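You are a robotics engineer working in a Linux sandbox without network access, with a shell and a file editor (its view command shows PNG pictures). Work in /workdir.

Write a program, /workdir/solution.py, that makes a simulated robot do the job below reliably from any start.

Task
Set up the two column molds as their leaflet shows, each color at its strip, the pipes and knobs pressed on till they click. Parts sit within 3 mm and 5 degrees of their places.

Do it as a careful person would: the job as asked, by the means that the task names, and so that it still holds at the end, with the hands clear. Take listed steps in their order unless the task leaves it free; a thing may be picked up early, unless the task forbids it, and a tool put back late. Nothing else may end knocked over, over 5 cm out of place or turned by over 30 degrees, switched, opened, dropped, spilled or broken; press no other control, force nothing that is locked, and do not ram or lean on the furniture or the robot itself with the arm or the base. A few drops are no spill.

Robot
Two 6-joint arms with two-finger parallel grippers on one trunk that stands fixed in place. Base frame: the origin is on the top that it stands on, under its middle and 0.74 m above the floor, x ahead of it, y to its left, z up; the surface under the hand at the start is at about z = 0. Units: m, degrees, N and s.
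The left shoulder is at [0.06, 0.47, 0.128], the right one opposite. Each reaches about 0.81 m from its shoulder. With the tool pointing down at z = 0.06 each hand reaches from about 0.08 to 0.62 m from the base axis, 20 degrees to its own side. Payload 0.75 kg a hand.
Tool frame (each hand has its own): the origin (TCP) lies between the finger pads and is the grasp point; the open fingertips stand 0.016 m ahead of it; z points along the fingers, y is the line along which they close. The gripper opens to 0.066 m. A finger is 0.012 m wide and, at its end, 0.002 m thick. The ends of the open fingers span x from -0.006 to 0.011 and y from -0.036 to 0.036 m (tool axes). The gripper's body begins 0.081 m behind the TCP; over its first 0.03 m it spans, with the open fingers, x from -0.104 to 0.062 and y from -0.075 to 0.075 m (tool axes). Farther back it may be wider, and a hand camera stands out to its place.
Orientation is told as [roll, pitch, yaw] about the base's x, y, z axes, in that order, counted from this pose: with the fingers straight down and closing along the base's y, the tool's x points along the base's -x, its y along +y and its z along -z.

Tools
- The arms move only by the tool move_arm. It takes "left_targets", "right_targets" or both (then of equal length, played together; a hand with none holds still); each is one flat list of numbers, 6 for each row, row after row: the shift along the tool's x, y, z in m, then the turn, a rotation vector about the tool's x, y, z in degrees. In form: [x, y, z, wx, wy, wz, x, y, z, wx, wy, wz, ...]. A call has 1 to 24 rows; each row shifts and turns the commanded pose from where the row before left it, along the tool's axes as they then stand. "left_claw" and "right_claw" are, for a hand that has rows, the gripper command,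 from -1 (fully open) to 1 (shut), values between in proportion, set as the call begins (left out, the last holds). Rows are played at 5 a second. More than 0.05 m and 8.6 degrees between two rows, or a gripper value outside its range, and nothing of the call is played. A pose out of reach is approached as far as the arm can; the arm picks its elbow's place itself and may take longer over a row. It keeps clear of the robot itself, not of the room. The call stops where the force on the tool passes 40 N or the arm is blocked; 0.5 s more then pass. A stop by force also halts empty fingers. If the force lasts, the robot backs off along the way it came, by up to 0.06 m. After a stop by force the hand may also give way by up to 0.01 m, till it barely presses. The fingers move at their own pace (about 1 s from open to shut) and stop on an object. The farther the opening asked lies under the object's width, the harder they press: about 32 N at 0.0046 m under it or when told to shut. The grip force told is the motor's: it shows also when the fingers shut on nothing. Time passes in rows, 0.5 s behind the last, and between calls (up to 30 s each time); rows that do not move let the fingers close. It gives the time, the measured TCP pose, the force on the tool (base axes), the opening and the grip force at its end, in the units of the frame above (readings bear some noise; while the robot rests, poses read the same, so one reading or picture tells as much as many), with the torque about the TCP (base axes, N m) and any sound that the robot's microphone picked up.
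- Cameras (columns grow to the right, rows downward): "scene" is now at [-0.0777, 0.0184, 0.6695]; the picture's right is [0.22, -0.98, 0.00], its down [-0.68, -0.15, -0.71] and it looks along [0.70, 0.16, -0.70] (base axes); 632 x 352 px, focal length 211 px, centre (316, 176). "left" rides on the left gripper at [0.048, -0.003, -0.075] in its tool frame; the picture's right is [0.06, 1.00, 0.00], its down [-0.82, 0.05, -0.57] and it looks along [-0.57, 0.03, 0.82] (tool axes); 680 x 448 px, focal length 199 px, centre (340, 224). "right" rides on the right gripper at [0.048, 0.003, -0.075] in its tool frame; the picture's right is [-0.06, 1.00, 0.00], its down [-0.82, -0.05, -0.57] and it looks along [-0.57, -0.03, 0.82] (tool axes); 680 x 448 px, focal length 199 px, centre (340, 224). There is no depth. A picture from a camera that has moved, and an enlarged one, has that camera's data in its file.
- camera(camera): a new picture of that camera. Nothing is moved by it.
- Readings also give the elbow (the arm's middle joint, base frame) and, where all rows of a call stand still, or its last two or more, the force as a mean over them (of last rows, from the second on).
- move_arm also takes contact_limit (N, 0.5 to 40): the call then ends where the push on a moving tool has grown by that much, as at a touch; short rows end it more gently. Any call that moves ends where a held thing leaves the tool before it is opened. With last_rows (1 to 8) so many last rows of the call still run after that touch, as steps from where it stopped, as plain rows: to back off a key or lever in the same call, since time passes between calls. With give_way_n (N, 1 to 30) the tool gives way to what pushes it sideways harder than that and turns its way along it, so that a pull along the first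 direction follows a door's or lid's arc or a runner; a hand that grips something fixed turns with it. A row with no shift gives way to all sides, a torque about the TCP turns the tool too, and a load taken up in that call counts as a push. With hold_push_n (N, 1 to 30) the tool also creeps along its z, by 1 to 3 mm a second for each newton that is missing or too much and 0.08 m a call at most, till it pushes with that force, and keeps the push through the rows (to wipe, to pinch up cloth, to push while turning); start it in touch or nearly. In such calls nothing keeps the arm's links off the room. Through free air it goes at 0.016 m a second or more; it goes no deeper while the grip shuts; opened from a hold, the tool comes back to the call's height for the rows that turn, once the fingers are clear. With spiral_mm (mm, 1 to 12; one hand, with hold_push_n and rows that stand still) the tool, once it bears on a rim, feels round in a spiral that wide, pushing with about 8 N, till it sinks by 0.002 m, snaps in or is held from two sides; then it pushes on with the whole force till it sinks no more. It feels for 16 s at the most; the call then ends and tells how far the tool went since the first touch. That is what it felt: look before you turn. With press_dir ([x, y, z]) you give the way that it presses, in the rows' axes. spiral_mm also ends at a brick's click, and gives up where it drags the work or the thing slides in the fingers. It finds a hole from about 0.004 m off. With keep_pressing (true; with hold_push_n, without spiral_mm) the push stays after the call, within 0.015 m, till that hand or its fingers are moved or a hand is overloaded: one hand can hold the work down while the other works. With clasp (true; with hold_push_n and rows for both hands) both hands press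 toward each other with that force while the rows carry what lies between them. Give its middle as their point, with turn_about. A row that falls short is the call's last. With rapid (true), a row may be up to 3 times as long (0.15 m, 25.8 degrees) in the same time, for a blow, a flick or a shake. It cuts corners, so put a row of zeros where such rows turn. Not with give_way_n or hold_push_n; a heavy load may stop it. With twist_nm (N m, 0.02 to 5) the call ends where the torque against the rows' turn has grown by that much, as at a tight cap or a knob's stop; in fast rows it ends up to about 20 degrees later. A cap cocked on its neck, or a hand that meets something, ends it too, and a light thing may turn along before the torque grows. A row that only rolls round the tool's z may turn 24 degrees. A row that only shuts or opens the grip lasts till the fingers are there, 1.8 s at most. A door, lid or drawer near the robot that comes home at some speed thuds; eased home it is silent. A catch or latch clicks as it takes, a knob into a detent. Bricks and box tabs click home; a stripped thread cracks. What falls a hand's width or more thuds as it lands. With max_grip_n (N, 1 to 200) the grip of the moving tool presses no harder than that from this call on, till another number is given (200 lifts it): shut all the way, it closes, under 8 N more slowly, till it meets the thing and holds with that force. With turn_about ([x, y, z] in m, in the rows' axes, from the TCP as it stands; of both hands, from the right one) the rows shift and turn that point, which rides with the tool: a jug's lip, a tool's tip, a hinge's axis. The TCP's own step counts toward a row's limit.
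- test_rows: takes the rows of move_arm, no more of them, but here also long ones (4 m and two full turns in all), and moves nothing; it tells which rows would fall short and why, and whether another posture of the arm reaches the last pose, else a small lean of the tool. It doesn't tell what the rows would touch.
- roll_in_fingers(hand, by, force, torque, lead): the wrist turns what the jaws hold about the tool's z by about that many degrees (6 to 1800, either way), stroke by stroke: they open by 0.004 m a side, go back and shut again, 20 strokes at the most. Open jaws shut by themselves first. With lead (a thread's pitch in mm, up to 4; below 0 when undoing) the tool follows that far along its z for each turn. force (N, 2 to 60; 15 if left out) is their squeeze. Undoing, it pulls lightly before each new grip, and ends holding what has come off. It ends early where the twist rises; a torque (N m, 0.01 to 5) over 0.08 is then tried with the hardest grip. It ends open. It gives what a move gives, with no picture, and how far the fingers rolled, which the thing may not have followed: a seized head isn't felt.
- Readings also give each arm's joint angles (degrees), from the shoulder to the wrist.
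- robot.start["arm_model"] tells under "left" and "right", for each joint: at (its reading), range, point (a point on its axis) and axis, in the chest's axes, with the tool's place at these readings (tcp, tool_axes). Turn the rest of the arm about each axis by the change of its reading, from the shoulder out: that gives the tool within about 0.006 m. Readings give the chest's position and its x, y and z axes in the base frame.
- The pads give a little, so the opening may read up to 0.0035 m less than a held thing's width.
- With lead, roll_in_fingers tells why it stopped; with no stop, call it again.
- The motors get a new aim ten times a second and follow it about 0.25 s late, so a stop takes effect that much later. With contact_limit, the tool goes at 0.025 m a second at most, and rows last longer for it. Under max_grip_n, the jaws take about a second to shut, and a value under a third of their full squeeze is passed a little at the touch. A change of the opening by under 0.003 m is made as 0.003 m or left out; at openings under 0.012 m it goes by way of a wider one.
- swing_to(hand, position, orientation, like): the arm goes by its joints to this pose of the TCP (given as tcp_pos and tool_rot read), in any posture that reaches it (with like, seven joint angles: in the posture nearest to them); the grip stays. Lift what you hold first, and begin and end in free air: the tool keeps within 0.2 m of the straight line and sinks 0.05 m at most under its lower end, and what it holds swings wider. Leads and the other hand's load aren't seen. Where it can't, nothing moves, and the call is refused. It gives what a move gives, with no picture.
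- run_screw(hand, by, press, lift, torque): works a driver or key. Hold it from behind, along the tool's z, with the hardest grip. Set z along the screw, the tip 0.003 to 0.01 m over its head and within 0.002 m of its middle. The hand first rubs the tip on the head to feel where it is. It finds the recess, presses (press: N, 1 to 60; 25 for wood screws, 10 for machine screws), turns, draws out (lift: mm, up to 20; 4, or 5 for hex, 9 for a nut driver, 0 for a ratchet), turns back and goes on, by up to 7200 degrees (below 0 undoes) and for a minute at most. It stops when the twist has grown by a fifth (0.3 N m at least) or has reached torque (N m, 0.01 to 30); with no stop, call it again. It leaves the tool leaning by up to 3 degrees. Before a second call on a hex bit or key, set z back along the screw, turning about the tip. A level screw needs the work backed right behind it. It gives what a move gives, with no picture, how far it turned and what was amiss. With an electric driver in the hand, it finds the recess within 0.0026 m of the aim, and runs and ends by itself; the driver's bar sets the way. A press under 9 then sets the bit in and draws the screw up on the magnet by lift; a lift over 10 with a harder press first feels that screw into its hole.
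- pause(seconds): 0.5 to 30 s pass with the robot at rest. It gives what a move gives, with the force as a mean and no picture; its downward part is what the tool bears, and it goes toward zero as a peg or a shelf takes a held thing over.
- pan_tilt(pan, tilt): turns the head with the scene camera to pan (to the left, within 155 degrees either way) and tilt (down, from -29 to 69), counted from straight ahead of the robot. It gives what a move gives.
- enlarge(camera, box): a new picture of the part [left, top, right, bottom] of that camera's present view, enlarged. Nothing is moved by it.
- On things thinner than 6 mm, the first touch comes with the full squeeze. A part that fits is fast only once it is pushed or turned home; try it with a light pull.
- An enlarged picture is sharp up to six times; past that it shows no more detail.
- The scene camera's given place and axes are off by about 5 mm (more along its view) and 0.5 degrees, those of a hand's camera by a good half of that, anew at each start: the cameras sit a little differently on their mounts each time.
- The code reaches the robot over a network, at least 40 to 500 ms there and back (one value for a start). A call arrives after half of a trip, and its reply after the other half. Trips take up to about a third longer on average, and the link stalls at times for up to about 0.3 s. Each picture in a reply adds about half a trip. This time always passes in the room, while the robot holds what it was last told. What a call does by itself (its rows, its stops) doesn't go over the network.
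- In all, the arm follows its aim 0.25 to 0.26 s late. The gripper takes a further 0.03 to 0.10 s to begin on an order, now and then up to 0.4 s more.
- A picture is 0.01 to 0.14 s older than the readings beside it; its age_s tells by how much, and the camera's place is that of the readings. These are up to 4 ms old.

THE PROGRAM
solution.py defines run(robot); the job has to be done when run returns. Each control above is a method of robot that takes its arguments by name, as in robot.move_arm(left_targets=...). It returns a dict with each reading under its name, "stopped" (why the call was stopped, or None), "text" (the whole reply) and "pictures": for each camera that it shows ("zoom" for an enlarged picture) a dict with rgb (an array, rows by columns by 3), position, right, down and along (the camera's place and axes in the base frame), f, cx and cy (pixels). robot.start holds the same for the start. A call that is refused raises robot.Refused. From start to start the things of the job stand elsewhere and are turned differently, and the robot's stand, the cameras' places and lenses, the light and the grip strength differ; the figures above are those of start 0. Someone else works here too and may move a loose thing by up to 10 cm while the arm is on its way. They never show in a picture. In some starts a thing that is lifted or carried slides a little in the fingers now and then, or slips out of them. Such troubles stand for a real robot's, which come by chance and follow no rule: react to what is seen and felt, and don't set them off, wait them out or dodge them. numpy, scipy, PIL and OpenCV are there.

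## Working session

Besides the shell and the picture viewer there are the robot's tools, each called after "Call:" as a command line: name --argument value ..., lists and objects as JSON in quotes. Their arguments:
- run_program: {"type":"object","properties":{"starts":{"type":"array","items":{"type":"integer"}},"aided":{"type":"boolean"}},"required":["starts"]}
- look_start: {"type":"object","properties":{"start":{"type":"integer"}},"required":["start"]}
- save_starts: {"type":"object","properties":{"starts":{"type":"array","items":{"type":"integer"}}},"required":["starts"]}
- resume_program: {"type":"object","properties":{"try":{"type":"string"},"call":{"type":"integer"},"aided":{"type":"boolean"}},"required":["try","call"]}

Start 0 reads:
clock: 0.0
left_tcp_pos: [0.3365, 0.2477, 0.2636]
left_tool_rot: [0.5, 0.6, -0.1]
left_ft_force: [-1.0, -0.4, -0.2]
left_wrist_torque: [0.04, -0.02, 0.05]
left_grip_width: 0.0659
left_grip_force: 0.0
left_joint angles: [38.8, 0.0, 0.0, 83.2, 0.1, 97.6, 38.6]
left_elbow: [0.1069, 0.4329, 0.428]
right_tcp_pos: [0.2883, -0.0106, 0.2135]
right_tool_rot: [-0.9, 0.5, 0.2]
right_ft_force: [1.0, 0.5, 0.5]
right_wrist_torque: [0.0, -0.01, 0.01]
right_grip_width: 0.0659
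right_grip_force: 0.0
right_joint angles: [63.5, 36.8, 0.0, 37.6, 0.1, 106.6, 63.3]
right_elbow: [0.161, -0.2662, 0.3329]
chest position: [0.0001, -0.0001, 0.128]
chest axes: [[1.0, 0.0, 0.0], [0.0, 1.0, 0.0], [0.0, 0.0, 1.0]]
head pan, tilt: [12.6, 44.4]
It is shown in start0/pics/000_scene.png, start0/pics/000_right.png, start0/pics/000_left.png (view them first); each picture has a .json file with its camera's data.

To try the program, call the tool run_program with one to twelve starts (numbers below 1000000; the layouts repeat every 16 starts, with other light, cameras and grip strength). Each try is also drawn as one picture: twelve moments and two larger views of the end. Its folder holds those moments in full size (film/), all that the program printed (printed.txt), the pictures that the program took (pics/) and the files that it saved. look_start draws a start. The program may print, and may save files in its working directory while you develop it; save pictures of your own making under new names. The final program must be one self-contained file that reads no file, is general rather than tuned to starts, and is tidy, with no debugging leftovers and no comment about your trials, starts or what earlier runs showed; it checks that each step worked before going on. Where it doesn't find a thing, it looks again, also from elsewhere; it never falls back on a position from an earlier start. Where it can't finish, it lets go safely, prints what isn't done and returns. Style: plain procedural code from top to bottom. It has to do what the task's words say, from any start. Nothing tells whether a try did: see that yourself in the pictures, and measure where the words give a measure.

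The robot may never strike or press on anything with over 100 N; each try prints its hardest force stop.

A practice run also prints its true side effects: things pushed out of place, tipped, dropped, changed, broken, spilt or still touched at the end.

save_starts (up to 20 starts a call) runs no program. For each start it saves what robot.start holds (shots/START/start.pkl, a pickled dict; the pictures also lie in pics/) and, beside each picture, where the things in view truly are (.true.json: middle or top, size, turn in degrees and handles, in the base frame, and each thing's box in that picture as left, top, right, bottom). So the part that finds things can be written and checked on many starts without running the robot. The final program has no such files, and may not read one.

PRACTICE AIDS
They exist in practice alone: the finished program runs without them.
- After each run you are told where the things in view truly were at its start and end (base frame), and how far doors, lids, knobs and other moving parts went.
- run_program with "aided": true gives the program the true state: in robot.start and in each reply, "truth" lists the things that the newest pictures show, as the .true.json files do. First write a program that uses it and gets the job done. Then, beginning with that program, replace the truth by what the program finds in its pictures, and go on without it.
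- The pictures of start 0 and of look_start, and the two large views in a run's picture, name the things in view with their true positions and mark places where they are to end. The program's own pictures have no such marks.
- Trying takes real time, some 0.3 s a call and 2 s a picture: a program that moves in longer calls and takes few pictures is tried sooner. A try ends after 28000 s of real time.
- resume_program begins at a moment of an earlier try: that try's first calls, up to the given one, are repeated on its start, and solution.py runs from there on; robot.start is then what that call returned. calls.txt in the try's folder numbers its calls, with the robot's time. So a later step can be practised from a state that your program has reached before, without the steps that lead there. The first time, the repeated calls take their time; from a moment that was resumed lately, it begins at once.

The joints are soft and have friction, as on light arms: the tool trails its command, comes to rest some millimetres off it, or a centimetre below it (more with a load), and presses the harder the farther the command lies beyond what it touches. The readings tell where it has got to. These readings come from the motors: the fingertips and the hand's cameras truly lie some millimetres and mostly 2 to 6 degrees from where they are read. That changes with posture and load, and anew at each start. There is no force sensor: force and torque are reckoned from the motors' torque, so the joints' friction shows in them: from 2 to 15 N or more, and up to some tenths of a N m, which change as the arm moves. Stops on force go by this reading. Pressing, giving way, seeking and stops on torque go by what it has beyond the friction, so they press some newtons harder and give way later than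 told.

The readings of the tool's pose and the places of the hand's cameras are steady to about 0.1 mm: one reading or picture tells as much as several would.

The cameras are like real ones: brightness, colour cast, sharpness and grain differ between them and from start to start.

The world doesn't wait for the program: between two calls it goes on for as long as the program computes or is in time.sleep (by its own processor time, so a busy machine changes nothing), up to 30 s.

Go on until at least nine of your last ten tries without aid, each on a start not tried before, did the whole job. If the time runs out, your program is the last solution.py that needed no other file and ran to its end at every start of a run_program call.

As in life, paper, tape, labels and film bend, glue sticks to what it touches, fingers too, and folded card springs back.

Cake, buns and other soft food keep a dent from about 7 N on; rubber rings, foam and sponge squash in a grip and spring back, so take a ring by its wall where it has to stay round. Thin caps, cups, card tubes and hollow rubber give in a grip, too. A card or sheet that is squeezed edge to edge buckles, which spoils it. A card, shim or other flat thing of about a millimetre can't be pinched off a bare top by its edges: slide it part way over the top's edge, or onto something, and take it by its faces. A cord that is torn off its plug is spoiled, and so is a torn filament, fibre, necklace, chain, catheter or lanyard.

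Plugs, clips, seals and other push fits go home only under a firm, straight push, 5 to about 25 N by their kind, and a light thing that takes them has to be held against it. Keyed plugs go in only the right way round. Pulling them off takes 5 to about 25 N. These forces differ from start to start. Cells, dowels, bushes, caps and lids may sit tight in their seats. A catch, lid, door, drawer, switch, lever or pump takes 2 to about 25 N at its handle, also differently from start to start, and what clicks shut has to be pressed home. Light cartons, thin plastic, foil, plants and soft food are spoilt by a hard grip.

```bash
cd /workdir; ls -laR . | head -50; cat start0/pics/*.json; nproc; free -g; python3 -V
```

```text
.:
total 16
drwxr-xr-x  4 agent agent 4096 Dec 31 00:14 .
drwxr-xr-x 22 root  root  4096 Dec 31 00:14 ..
drwxr-xr-x  2 agent agent 4096 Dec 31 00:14 pics
drwxr-xr-x  3 agent agent 4096 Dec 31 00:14 start0

./pics:
total 8
drwxr-xr-x 2 agent agent 4096 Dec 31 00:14 .
drwxr-xr-x 4 agent agent 4096 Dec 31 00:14 ..

./start0:
total 12
drwxr-xr-x 3 agent agent 4096 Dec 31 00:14 .
drwxr-xr-x 4 agent agent 4096 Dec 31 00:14 ..
drwxr-xr-x 2 agent agent 4096 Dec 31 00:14 pics

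./start0/pics:
total 1340
drwxr-xr-x 2 agent agent   4096 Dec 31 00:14 .
drwxr-xr-x 3 agent agent   4096 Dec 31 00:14 ..
-rw-r--r-- 1 agent agent    197 Jan  1  1970 000_left.json
-rw-r--r-- 1 agent agent 476419 Jan  1  1970 000_left.png
-rw-r--r-- 1 agent agent    201 Jan  1  1970 000_right.json
-rw-r--r-- 1 agent agent 515160 Jan  1  1970 000_right.png
-rw-r--r-- 1 agent agent    198 Jan  1  1970 000_scene.json
-rw-r--r-- 1 agent agent 353739 Jan  1  1970 000_scene.png
{"position": [0.2902, 0.2449, 0.3404], "right": [-0.0563, 0.9984, 0.009], "down": [0.8237, 0.0413, 0.5656], "along": [0.5643, 0.0392, -0.8246], "f": 199.2, "cx": 340.0, "cy": 224.0, "age_s": 0.032}{"position": [0.2413, -0.0064, 0.2898], "right": [0.0574, 0.9982, -0.0155], "down": [0.8225, -0.0385, 0.5675], "along": [0.5659, -0.0454, -0.8232], "f": 199.2, "cx": 340.0, "cy": 224.0, "age_s": 0.028}{"position": [-0.0777, 0.0184, 0.6695], "right": [0.2176, -0.976, 0.0], "down": [-0.6826, -0.1522, -0.7148], "along": [0.6977, 0.1556, -0.6993], "f": 210.8, "cx": 316.0, "cy": 176.0, "age_s": 0.022}2
               total        used        free      shared  buff/cache   available
Mem:               3           0           3           0           0           3
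Swap:              0           0           0
Python 3.13.15
```

View /workdir/start0/pics/000_scene.png

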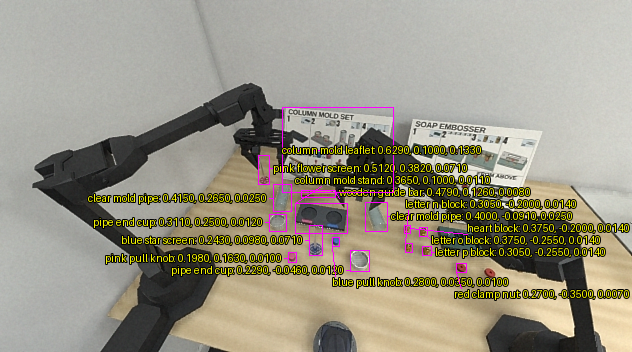

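View /workdir/start0/pics/000_right.png

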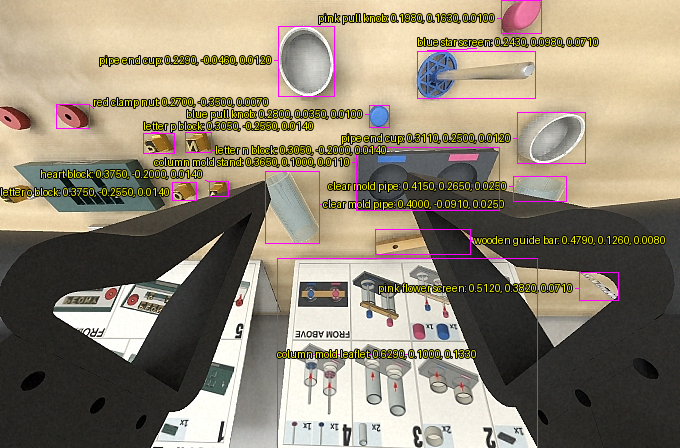

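View /workdir/start0/pics/000_left.png

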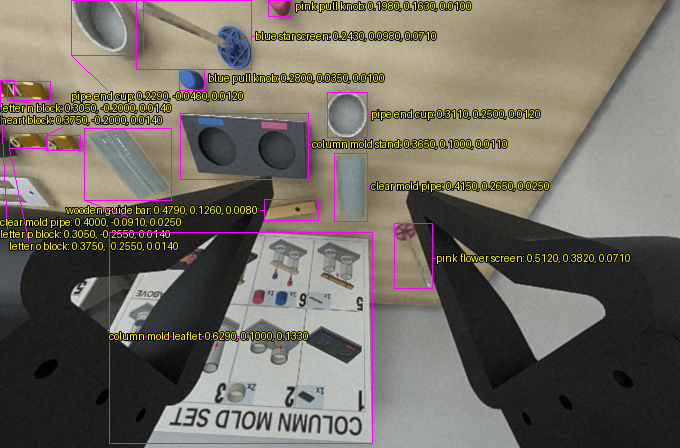

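Call:
save_starts --starts '[0,1,2,3,4,5,6,7,8,9,10,11,12,13,14,15]'

```text
shots/0: start.pkl, pics/000_scene.true.json, pics/000_right.true.json, pics/000_left.true.json
shots/1: start.pkl, pics/000_scene.true.json, pics/000_right.true.json, pics/000_left.true.json
shots/2: start.pkl, pics/000_scene.true.json, pics/000_right.true.json, pics/000_left.true.json
shots/3: start.pkl, pics/000_scene.true.json, pics/000_right.true.json, pics/000_left.true.json
shots/4: start.pkl, pics/000_scene.true.json, pics/000_right.true.json, pics/000_left.true.json
shots/5: start.pkl, pics/000_scene.true.json, pics/000_right.true.json, pics/000_left.true.json
shots/6: start.pkl, pics/000_scene.true.json, pics/000_right.true.json, pics/000_left.true.json
shots/7: start.pkl, pics/000_scene.true.json, pics/000_right.true.json, pics/000_left.true.json
shots/8: start.pkl, pics/000_scene.true.json, pics/000_right.true.json, pics/000_left.true.json
shots/9: start.pkl, pics/000_scene.true.json, pics/000_right.true.json, pics/000_left.true.json
shots/10: start.pkl, pics/000_scene.true.json, pics/000_right.true.json, pics/000_left.true.json
shots/11: start.pkl, pics/000_scene.true.json, pics/000_right.true.json, pics/000_left.true.json
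shots/12: start.pkl, pics/000_scene.true.json, pics/000_right.true.json, pics/000_left.true.json
shots/13: start.pkl, pics/000_scene.true.json, pics/000_right.true.json, pics/000_left.true.json
shots/14: start.pkl, pics/000_scene.true.json, pics/000_right.true.json, pics/000_left.true.json
shots/15: start.pkl, pics/000_scene.true.json, pics/000_right.true.json, pics/000_left.true.json
```

```bash
cd /workdir; cat > solution.py <<'E'
def run(robot):
    s=robot.start
    for k,v in s.items():
        if k!='pictures': print(k, v)
    r=robot.enlarge(camera='right', box=[270,250,540,448])
    print(r['text'])
    r=robot.enlarge(camera='left', box=[110,230,380,448])
    r=robot.enlarge(camera='scene', box=[280,100,400,190])
    print({k:(v if k!='rgb' else v.shape) for k,v in r['pictures']['zoom'].items()})
E
```

```text
(no output)
```

Call:
run_program --starts '[0]' --aided true

```text
start 0: the program ran to its end; ended at 1 s after 3 calls; force stops 0; side effects: none; picture: runs/002_start0/film.png
truly, at the start (base frame, m): pipe end cup middle [0.311, 0.25, 0.012], turned 103.0 degrees; pink flower screen middle [0.512, 0.382, 0.071], turned 28.0 degrees; pipe end cup middle [0.229, -0.046, 0.012], turned 151.0 degrees; blue star screen middle [0.243, 0.098, 0.071], turned -139.0 degrees; wooden guide bar middle [0.479, 0.126, 0.008], turned -76.0 degrees; clear mold pipe middle [0.415, 0.265, 0.025], turned -173.0 degrees; pink pull knob middle [0.198, 0.163, 0.01], turned -142.0 degrees; clear mold pipe middle [0.4, -0.091, 0.025], turned -161.0 degrees; blue pull knob middle [0.28, 0.035, 0.01], turned -100.0 degrees; column mold stand middle [0.365, 0.1, 0.011], turned -90.0 degrees; letter n block middle [0.305, -0.2, 0.014], turned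 -94.0 degrees; heart block middle [0.375, -0.2, 0.014], turned -93.0 degrees; letter p block middle [0.305, -0.255, 0.014], turned -85.0 degrees; letter o block middle [0.375, -0.255, 0.014], turned -87.0 degrees; column mold leaflet middle [0.629, 0.1, 0.133], turned -90.0 degrees; red clamp nut middle [0.27, -0.35, 0.007], turned 0.0 degrees
truly, at the end (base frame, m): pipe end cup middle [0.311, 0.25, 0.012], turned 103.0 degrees; pink flower screen middle [0.512, 0.382, 0.071], turned 28.0 degrees; pipe end cup middle [0.229, -0.046, 0.012], turned 151.0 degrees; blue star screen middle [0.243, 0.098, 0.071], turned -139.0 degrees; wooden guide bar middle [0.479, 0.126, 0.008], turned -76.0 degrees; clear mold pipe middle [0.415, 0.265, 0.025], turned -173.0 degrees; pink pull knob middle [0.198, 0.163, 0.01], turned -142.0 degrees; clear mold pipe middle [0.4, -0.091, 0.025], turned -161.0 degrees; blue pull knob middle [0.28, 0.035, 0.01], turned -100.0 degrees; column mold stand middle [0.365, 0.1, 0.011], turned -90.0 degrees; letter n block middle [0.305, -0.2, 0.014], turned -94.0 degrees; heart block middle [0.375, -0.2, 0.014], turned -93.0 degrees; letter p block middle [0.305, -0.255, 0.014], turned -85.0 degrees; letter o block middle [0.375, -0.255, 0.014], turned -87.0 degrees; column mold leaflet middle [0.629, 0.1, 0.133], turned -90.0 degrees; red clamp nut middle [0.27, -0.35, 0.007], turned 0.0 degrees
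top_z': [0.0, 0.028]}, {'name': 'heart block', 'centre': [0.375, -0.2, 0.014], 'size': [0.013, 0.021, 0.028], 'yaw': -93.0, 'tilt': 0, 'foot_top_z': [0.0, 0.028]}, {'name': 'letter p block', 'centre': [0.305, -0.255, 0.014], 'size': [0.013, 0.021, 0.028], 'yaw': -85.0, 'tilt': 0, 'foot_top_z': [0.0, 0.028]}, {'name': 'letter o block', 'centre': [0.375, -0.255, 0.014], 'size': [0.013, 0.021, 0.028], 'yaw': -87.0, 'tilt': 0, 'foot_top_z': [0.0, 0.028]}, {'name': 'column mold leaflet', 'centre': [0.629, 0.1, 0.133], 'size': [0.42, 0.193, 0.265], 'yaw': -90.0, 'tilt': 0, 'foot_top_z': [0.0, 0.265]}, {'name': 'red clamp nut', 'centre': [0.27, -0.35, 0.007], 'size': [0.026, 0.026, 0.014], 'yaw': 0.0, 'tilt': 0, 'foot_top_z': [0.0, 0.014]}]
arm_model {'left': {'at': [38.78, 0.03, 0.0, 83.23, 0.07, 97.57, 38.62], 'range': [[-175.0, 175.0], [-104.0, 70.0], [0.0, 0.0], [2.0, 178.0], [-175.0, 175.0], [-105.0, 126.0], [-175.0, 175.0]], 'point': [[0.06, 0.47, -0.048], [0.06, 0.47, 0.0], [0.06, 0.47, 0.0], [0.1065, 0.4326, 0.3], [0.2614, 0.3082, 0.3235], [0.3388, 0.246, 0.3353], [0.3375, 0.2468, 0.2305]], 'axis': [[0.0, 0.0, -1.0], [0.6264, 0.7795, 0.0], [0.0, 0.0, 0.0], [0.6264, 0.7795, 0.0], [-0.7741, 0.622, -0.1175], [0.6265, 0.7794, -0.0012], [0.0119, -0.008, 0.9999]], 'slides': [False, False, False, False, False, False, False], 'tcp': [0.3365, 0.2476, 0.1355], 'tool_axes': [[-0.9999, 0.0022, 0.0111], [0.0023, 1.0, 0.008], [-0.0111, 0.008, -0.9999]]}, 'right': {'at': [63.55, 36.82, 0.0, 37.6, 0.11, 106.59, 63.34], 'range': [[-175.0, 175.0], [-104.0, 70.0], [0.0, 0.0], [2.0, 178.0], [-175.0, 175.0], [-105.0, 126.0], [-175.0, 175.0]], 'point': [[0.06, -0.47, -0.048], [0.06, -0.47, 0.0], [0.06, -0.47, 0.0], [0.1613, -0.2664, 0.2045], [0.2471, -0.0939, 0.2582], [0.2901, -0.0076, 0.2851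], [0.289, -0.0092, 0.1803]], 'axis': [[0.0, 0.0, 1.0], [-0.8953, 0.4455, 0.0], [0.0, 0.0, 0.0], [-0.8953, 0.4455, 0.0], [0.4291, 0.8624, 0.2685], [-0.8955, 0.445, 0.0019], [-0.0096, -0.015, -0.9998]], 'slides': [False, False, False, False, False, False, False], 'tcp': [0.2882, -0.0106, 0.0854], 'tool_axes': [[-1.0, -0.0034, 0.0088], [-0.0035, 0.9999, -0.0149], [-0.0088, -0.015, -0.9999]]}}
2.26 times; it has an f, cx and cy of its own
{'position': array([-0.0777,  0.0184,  0.6695]), 'right': array([ 0.2176, -0.976 ,  0.    ]), 'down': array([-0.6826, -0.1522, -0.7148]), 'along': array([ 0.6977,  0.1556, -0.6993]), 'f': 824.3, 'cx': 222.1, 'cy': 297.2, 'age_s': 0.03, 'rgb': (352, 632, 3)}
```

```bash
cd /workdir; ls -R runs; cat runs/002_start0/printed.txt | cut -c1-4000; cat runs/002_start0/calls.txt; cat shots/0/pics/000_scene.true.json
```

```text
runs:
002_start0

runs/002_start0:
calls.txt
film
film.png
pics
printed.txt
solution.py

runs/002_start0/film:
00_0s.png
01_0s.png
02_0s.png
03_0s.png
04_0s.png
05_0s.png
06_1s.png
07_1s.png
08_1s.png
09_1s.png
10_1s.png
11_1s.png

runs/002_start0/pics:
000_left.json
000_left.png
000_right.json
000_right.png
000_scene.json
000_scene.png
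001_zoom.json
001_zoom.png
002_zoom.json
002_zoom.png
003_zoom.json
003_zoom.png
stopped None
text clock: 0.0
left_tcp_pos: [0.3365, 0.2477, 0.2636]
left_tool_rot: [0.5, 0.6, -0.1]
left_ft_force: [-1.0, -0.4, -0.2]
left_wrist_torque: [0.04, -0.02, 0.05]
left_grip_width: 0.0659
left_grip_force: 0.0
left_joint angles: [38.8, 0.0, 0.0, 83.2, 0.1, 97.6, 38.6]
left_elbow: [0.1069, 0.4329, 0.428]
right_tcp_pos: [0.2883, -0.0106, 0.2135]
right_tool_rot: [-0.9, 0.5, 0.2]
right_ft_force: [1.0, 0.5, 0.5]
right_wrist_torque: [0.0, -0.01, 0.01]
right_grip_width: 0.0659
right_grip_force: 0.0
right_joint angles: [63.5, 36.8, 0.0, 37.6, 0.1, 106.6, 63.3]
right_elbow: [0.161, -0.2662, 0.3329]
chest position: [0.0001, -0.0001, 0.128]
chest axes: [[1.0, 0.0, 0.0], [0.0, 1.0, 0.0], [0.0, 0.0, 1.0]]
head pan, tilt: [12.6, 44.4]
clock 0.0
left_tcp_pos [0.3365, 0.2477, 0.2636]
left_tool_rot [0.5, 0.6, -0.1]
left_ft_force [-1.0, -0.4, -0.2]
left_wrist_torque [0.04, -0.02, 0.05]
left_grip_width 0.0659
left_grip_force 0.0
left_joint angles [38.8, 0.0, 0.0, 83.2, 0.1, 97.6, 38.6]
left_elbow [0.1069, 0.4329, 0.428]
right_tcp_pos [0.2883, -0.0106, 0.2135]
right_tool_rot [-0.9, 0.5, 0.2]
right_ft_force [1.0, 0.5, 0.5]
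right_wrist_torque [0.0, -0.01, 0.01]
right_grip_width 0.0659
right_grip_force 0.0
right_joint angles [63.5, 36.8, 0.0, 37.6, 0.1, 106.6, 63.3]
right_elbow [0.161, -0.2662, 0.3329]
chest position [0.0001, -0.0001, 0.128]
chest axes [[1.0, 0.0, 0.0], [0.0, 1.0, 0.0], [0.0, 0.0, 1.0]]
head pan, tilt [12.6, 44.4]
truth [{'name': 'pipe end cup', 'centre': [0.311, 0.25, 0.012], 'size': [0.056, 0.056, 0.024], 'yaw': 103.0, 'tilt': 0, 'foot_top_z': [0.0, 0.024]}, {'name': 'pink flower screen', 'centre': [0.512, 0.382, 0.071], 'size': [0.042, 0.042, 0.142], 'yaw': 28.0, 'tilt': 0, 'foot_top_z': [0.0, 0.142]}, {'name': 'pipe end cup', 'centre': [0.229, -0.046, 0.012], 'size': [0.056, 0.056, 0.024], 'yaw': 151.0, 'tilt': 0, 'foot_top_z': [0.0, 0.024]}, {'name': 'blue star screen', 'centre': [0.243, 0.098, 0.071], 'size': [0.042, 0.042, 0.142], 'yaw': -139.0, 'tilt': 0, 'foot_top_z': [0.0, 0.142]}, {'name': 'wooden guide bar', 'centre': [0.479, 0.126, 0.008], 'size': [0.16, 0.022, 0.015], 'yaw': -76.0, 'tilt': 0, 'foot_top_z': [0.0, 0.015]}, {'name': 'clear mold pipe', 'centre': [0.415, 0.265, 0.025], 'size': [0.05, 0.05, 0.1], 'yaw': -173.0, 'tilt': 90, 'foot_top_z': [0.0, 0.05]}, {'name': 'pink pull knob', 'centre': [0.198, 0.163, 0.01], 'size': [0.022, 0.022, 0.02], 'yaw': -142.0, 'tilt': 0, 'foot_top_z': [0.0, 0.02]}, {'name': 'clear mold pipe', 'centre': [0.4, -0.091, 0.025], 'size': [0.05, 0.05, 0.1], 'yaw': -161.0, 'tilt': 90, 'foot_top_z': [0.0, 0.05]}, {'name': 'blue pull knob', 'centre': [0.28, 0.035, 0.01], 'size': [0.022, 0.022, 0.02], 'yaw': -100.0, 'tilt': 0, 'foot_top_z': [0.0, 0.02]}, {'name': 'column mold stand', 'centre': [0.365, 0.1, 0.011], 'size': [0.18, 0.086, 0.022], 'yaw': -90.0, 'tilt': 0, 'foot_top_z': [0.0, 0.022]}, {'name': 'letter n block', 'centre': [0.305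, -0.2, 0.014], 'size': [0.013, 0.021, 0.028], 'yaw': -94.0, 'tilt': 0, 'foot_top_z': [0.0, 0.028]}, {'name': 'heart block', 'centre': [0.375, -0.2, 0.014], 'size': [0.013, 0.021, 0.028], 'yaw': -93.0, 'tilt': 0, 'foot_top_z': [0.0, 0.028]}, {'name': 'letter p block', 'centre': [0.305, -0.255, 0.014], 'size': [0.013, 0.021, 0.028], 'yaw': -85.0, 'tilt': 0, 'foot_top_z': [0.0, 0.028]}, {'name': 'letter o block', 'centre': [0.375, -0.255, 0.014], 'size': [0.013, 0.021, 0.028], 'yaw': -87.0, 'tilt': 0, 'foot_top_z': [0.0, 0.028]}, {'name': 'column mold leaflet', 'centre': [0.629, 0.1, 0.133], 'size': [0.42, 0.193, 0.265], 'yaw': -90.0, 'tilt': 0, 'foot_top_z': [0.0, 0.265]}, {'name': 'red clamp nut', 'centre': [0.27, -0.35, 0.007], 'size': [0.026, 0.026, 0.014], 'yaw': 0.0, 'tilt': 0, 'foot_top_z': [0.0, 0.014]}]
arm_model {'left': {'at': [38.78, 0.03, 0.0, 83.23, 0.07, 97.57, 38.62], 'range': [[-175.0, 175.0], [-104.0, 70.0], [0.0, 0.0], [2.0, 178.0], [-175.0, 175.0], [-105.0, 126.0], [-175.0, 175.0]], 'point': [[0.06, 0.47, -0.048], [0.06, 0.47, 0.0], [0.06, 0.47, 0.0], [0.1065, 0.4326, 0.3], [0.2614, 0.3082, 0.3235], [0.3388, 0.246, 0.3353], [0.3375, 0.2468, 0.2305]], 'axis': [[0.0, 0.0, -1.0], [0.6264, 0.7795, 0.0], [0.0, 0.0, 0.0], [0.6264, 0.7795, 0.0], [-0.7741, 0.622, -0.1175], [0.6265, 0.7794, -0.0012], [0.0119, -0.008, 0.9999]], 'slides': [False, False, False, False, False, False, False], 'tcp': [0.3365, 0.2476, 0.1355], 'tool_axes': [[-0.9999, 0.0022, 0.0111], [0.0023, 1.0, 0.008], [-0.0111, 0.008, -0.9999]]}, 'right': {'at': [63.55, 36.82, 0.0, 37.6, 0.11, 106.59, 63.34], 'range': [[-175.0, 175.0], [-104.0, 70.0], [0.0, 0.0], [2.0, 178.0], [-175.0, 175.0], [-105.0, 126.0], [-175.0, 175.0]], 'point': [[0.06, -0.47, -0.048], [0.06, -0.47, 0.0], [0.06, -0.47, 0.0],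 [0.1613, -0.2664, 0.2045], [0.2471, -0.0939, 0.2582], [0.2901, -0.0076, 0.2851], [0.289, -0.0092, 0.1803]], 'axis': [[0.0, 0.0, 1.0], [-0.8953, 0.4455, 0.0], [0.0, 0.0, 0.0], [-0.8953, 0.4455, 0.0], [0.4291, 0.8624, 0.2685], [-0.8955, 0.445, 0.0019], [-0.0096, -0.015, -0.9998]], 'slides': [False, False, False, False, False, False, False], 'tcp': [0.2882, -0.0106, 0.0854], 'tool_axes': [[-1.0, -0.0034, 0.0088], [-0.0035, 0.9999, -0.0149], [-0.0088, -0.015, -0.9999]]}}
2.26 times; it has an f, cx and cy of its own
{'position': array([-0.0777,  0.0184,  0.6695]), 'right': array([ 0.2176, -0.976 ,  0.    ]), 'down': array([-0.6826, -0.1522, -0.7148]), 'along': array([ 0.6977,  0.1556, -0.6993]), 'f': 824.3, 'cx': 222.1, 'cy': 297.2, 'age_s': 0.03, 'rgb': (352, 632, 3)}
1 0.1 s enlarge
2 0.5 s enlarge
3 0.8 s enlarge
{"time_s": 0.0, "things": [{"name": "pipe end cup", "centre": [0.311, 0.25, 0.012], "size": [0.056, 0.056, 0.024], "yaw": 103.0, "tilt": 0, "foot_top_z": [0.0, 0.024], "box": [269, 214, 286, 231]}, {"name": "pink flower screen", "centre": [0.512, 0.382, 0.071], "size": [0.042, 0.042, 0.142], "yaw": 28.0, "tilt": 0, "foot_top_z": [0.0, 0.142], "box": [258, 155, 269, 184]}, {"name": "pipe end cup", "centre": [0.229, -0.046, 0.012], "size": [0.056, 0.056, 0.024], "yaw": 151.0, "tilt": 0, "foot_top_z": [0.0, 0.024], "box": [350, 250, 369, 271]}, {"name": "blue star screen", "centre": [0.243, 0.098, 0.071], "size": [0.042, 0.042, 0.142], "yaw": -139.0, "tilt": 0, "foot_top_z": [0.0, 0.142], "box": [309, 225, 322, 255]}, {"name": "wooden guide bar", "centre": [0.479, 0.126, 0.008], "size": [0.16, 0.022, 0.015], "yaw": -76.0, "tilt": 0, "foot_top_z": [0.0, 0.015], "box": [301, 190, 335, 197]}, {"name": "clear mold pipe", "centre": [0.415, 0.265, 0.025], "size": [0.05,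 0.05, 0.1], "yaw": -173.0, "tilt": 90, "foot_top_z": [0.0, 0.05], "box": [273, 184, 291, 211]}, {"name": "pink pull knob", "centre": [0.198, 0.163, 0.01], "size": [0.022, 0.022, 0.02], "yaw": -142.0, "tilt": 0, "foot_top_z": [0.0, 0.02], "box": [288, 252, 296, 262]}, {"name": "clear mold pipe", "centre": [0.4, -0.091, 0.025], "size": [0.05, 0.05, 0.1], "yaw": -161.0, "tilt": 90, "foot_top_z": [0.0, 0.05], "box": [365, 202, 387, 231]}, {"name": "blue pull knob", "centre": [0.28, 0.035, 0.01], "size": [0.022, 0.022, 0.02], "yaw": -100.0, "tilt": 0, "foot_top_z": [0.0, 0.02], "box": [332, 237, 339, 246]}, {"name": "column mold stand", "centre": [0.365, 0.1, 0.011], "size": [0.18, 0.086, 0.022], "yaw": -90.0, "tilt": 0, "foot_top_z": [0.0, 0.022], "box": [295, 203, 347, 233]}, {"name": "letter n block", "centre": [0.305, -0.2, 0.014], "size": [0.013, 0.021, 0.028], "yaw": -94.0, "tilt": 0, "foot_top_z": [0.0, 0.028], "box": [405, 243, 412, 252]}, {"name": "heart block", "centre": [0.375, -0.2, 0.014], "size": [0.013, 0.021, 0.028], "yaw": -93.0, "tilt": 0, "foot_top_z": [0.0, 0.028], "box": [404, 225, 410, 233]}, {"name": "letter p block", "centre": [0.305, -0.255, 0.014], "size": [0.013, 0.021, 0.028], "yaw": -85.0, "tilt": 0, "foot_top_z": [0.0, 0.028], "box": [422, 246, 431, 255]}, {"name": "letter o block", "centre": [0.375, -0.255, 0.014], "size": [0.013, 0.021, 0.028], "yaw": -87.0, "tilt": 0, "foot_top_z": [0.0, 0.028], "box": [419, 227, 427, 236]}, {"name": "column mold leaflet", "centre": [0.629, 0.1, 0.133], "size": [0.42, 0.193, 0.265], "yaw": -90.0, "tilt": 0, "foot_top_z": [0.0, 0.265], "box": [282, 107, 393, 192]}, {"name": "red clamp nut", "centre": [0.27, -0.35, 0.007], "size": [0.026, 0.026, 0.014], "yaw": 0.0, "tilt": 0, "foot_top_z": [0.0, 0.014], "box":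 [456, 263, 466, 272]}]}
```

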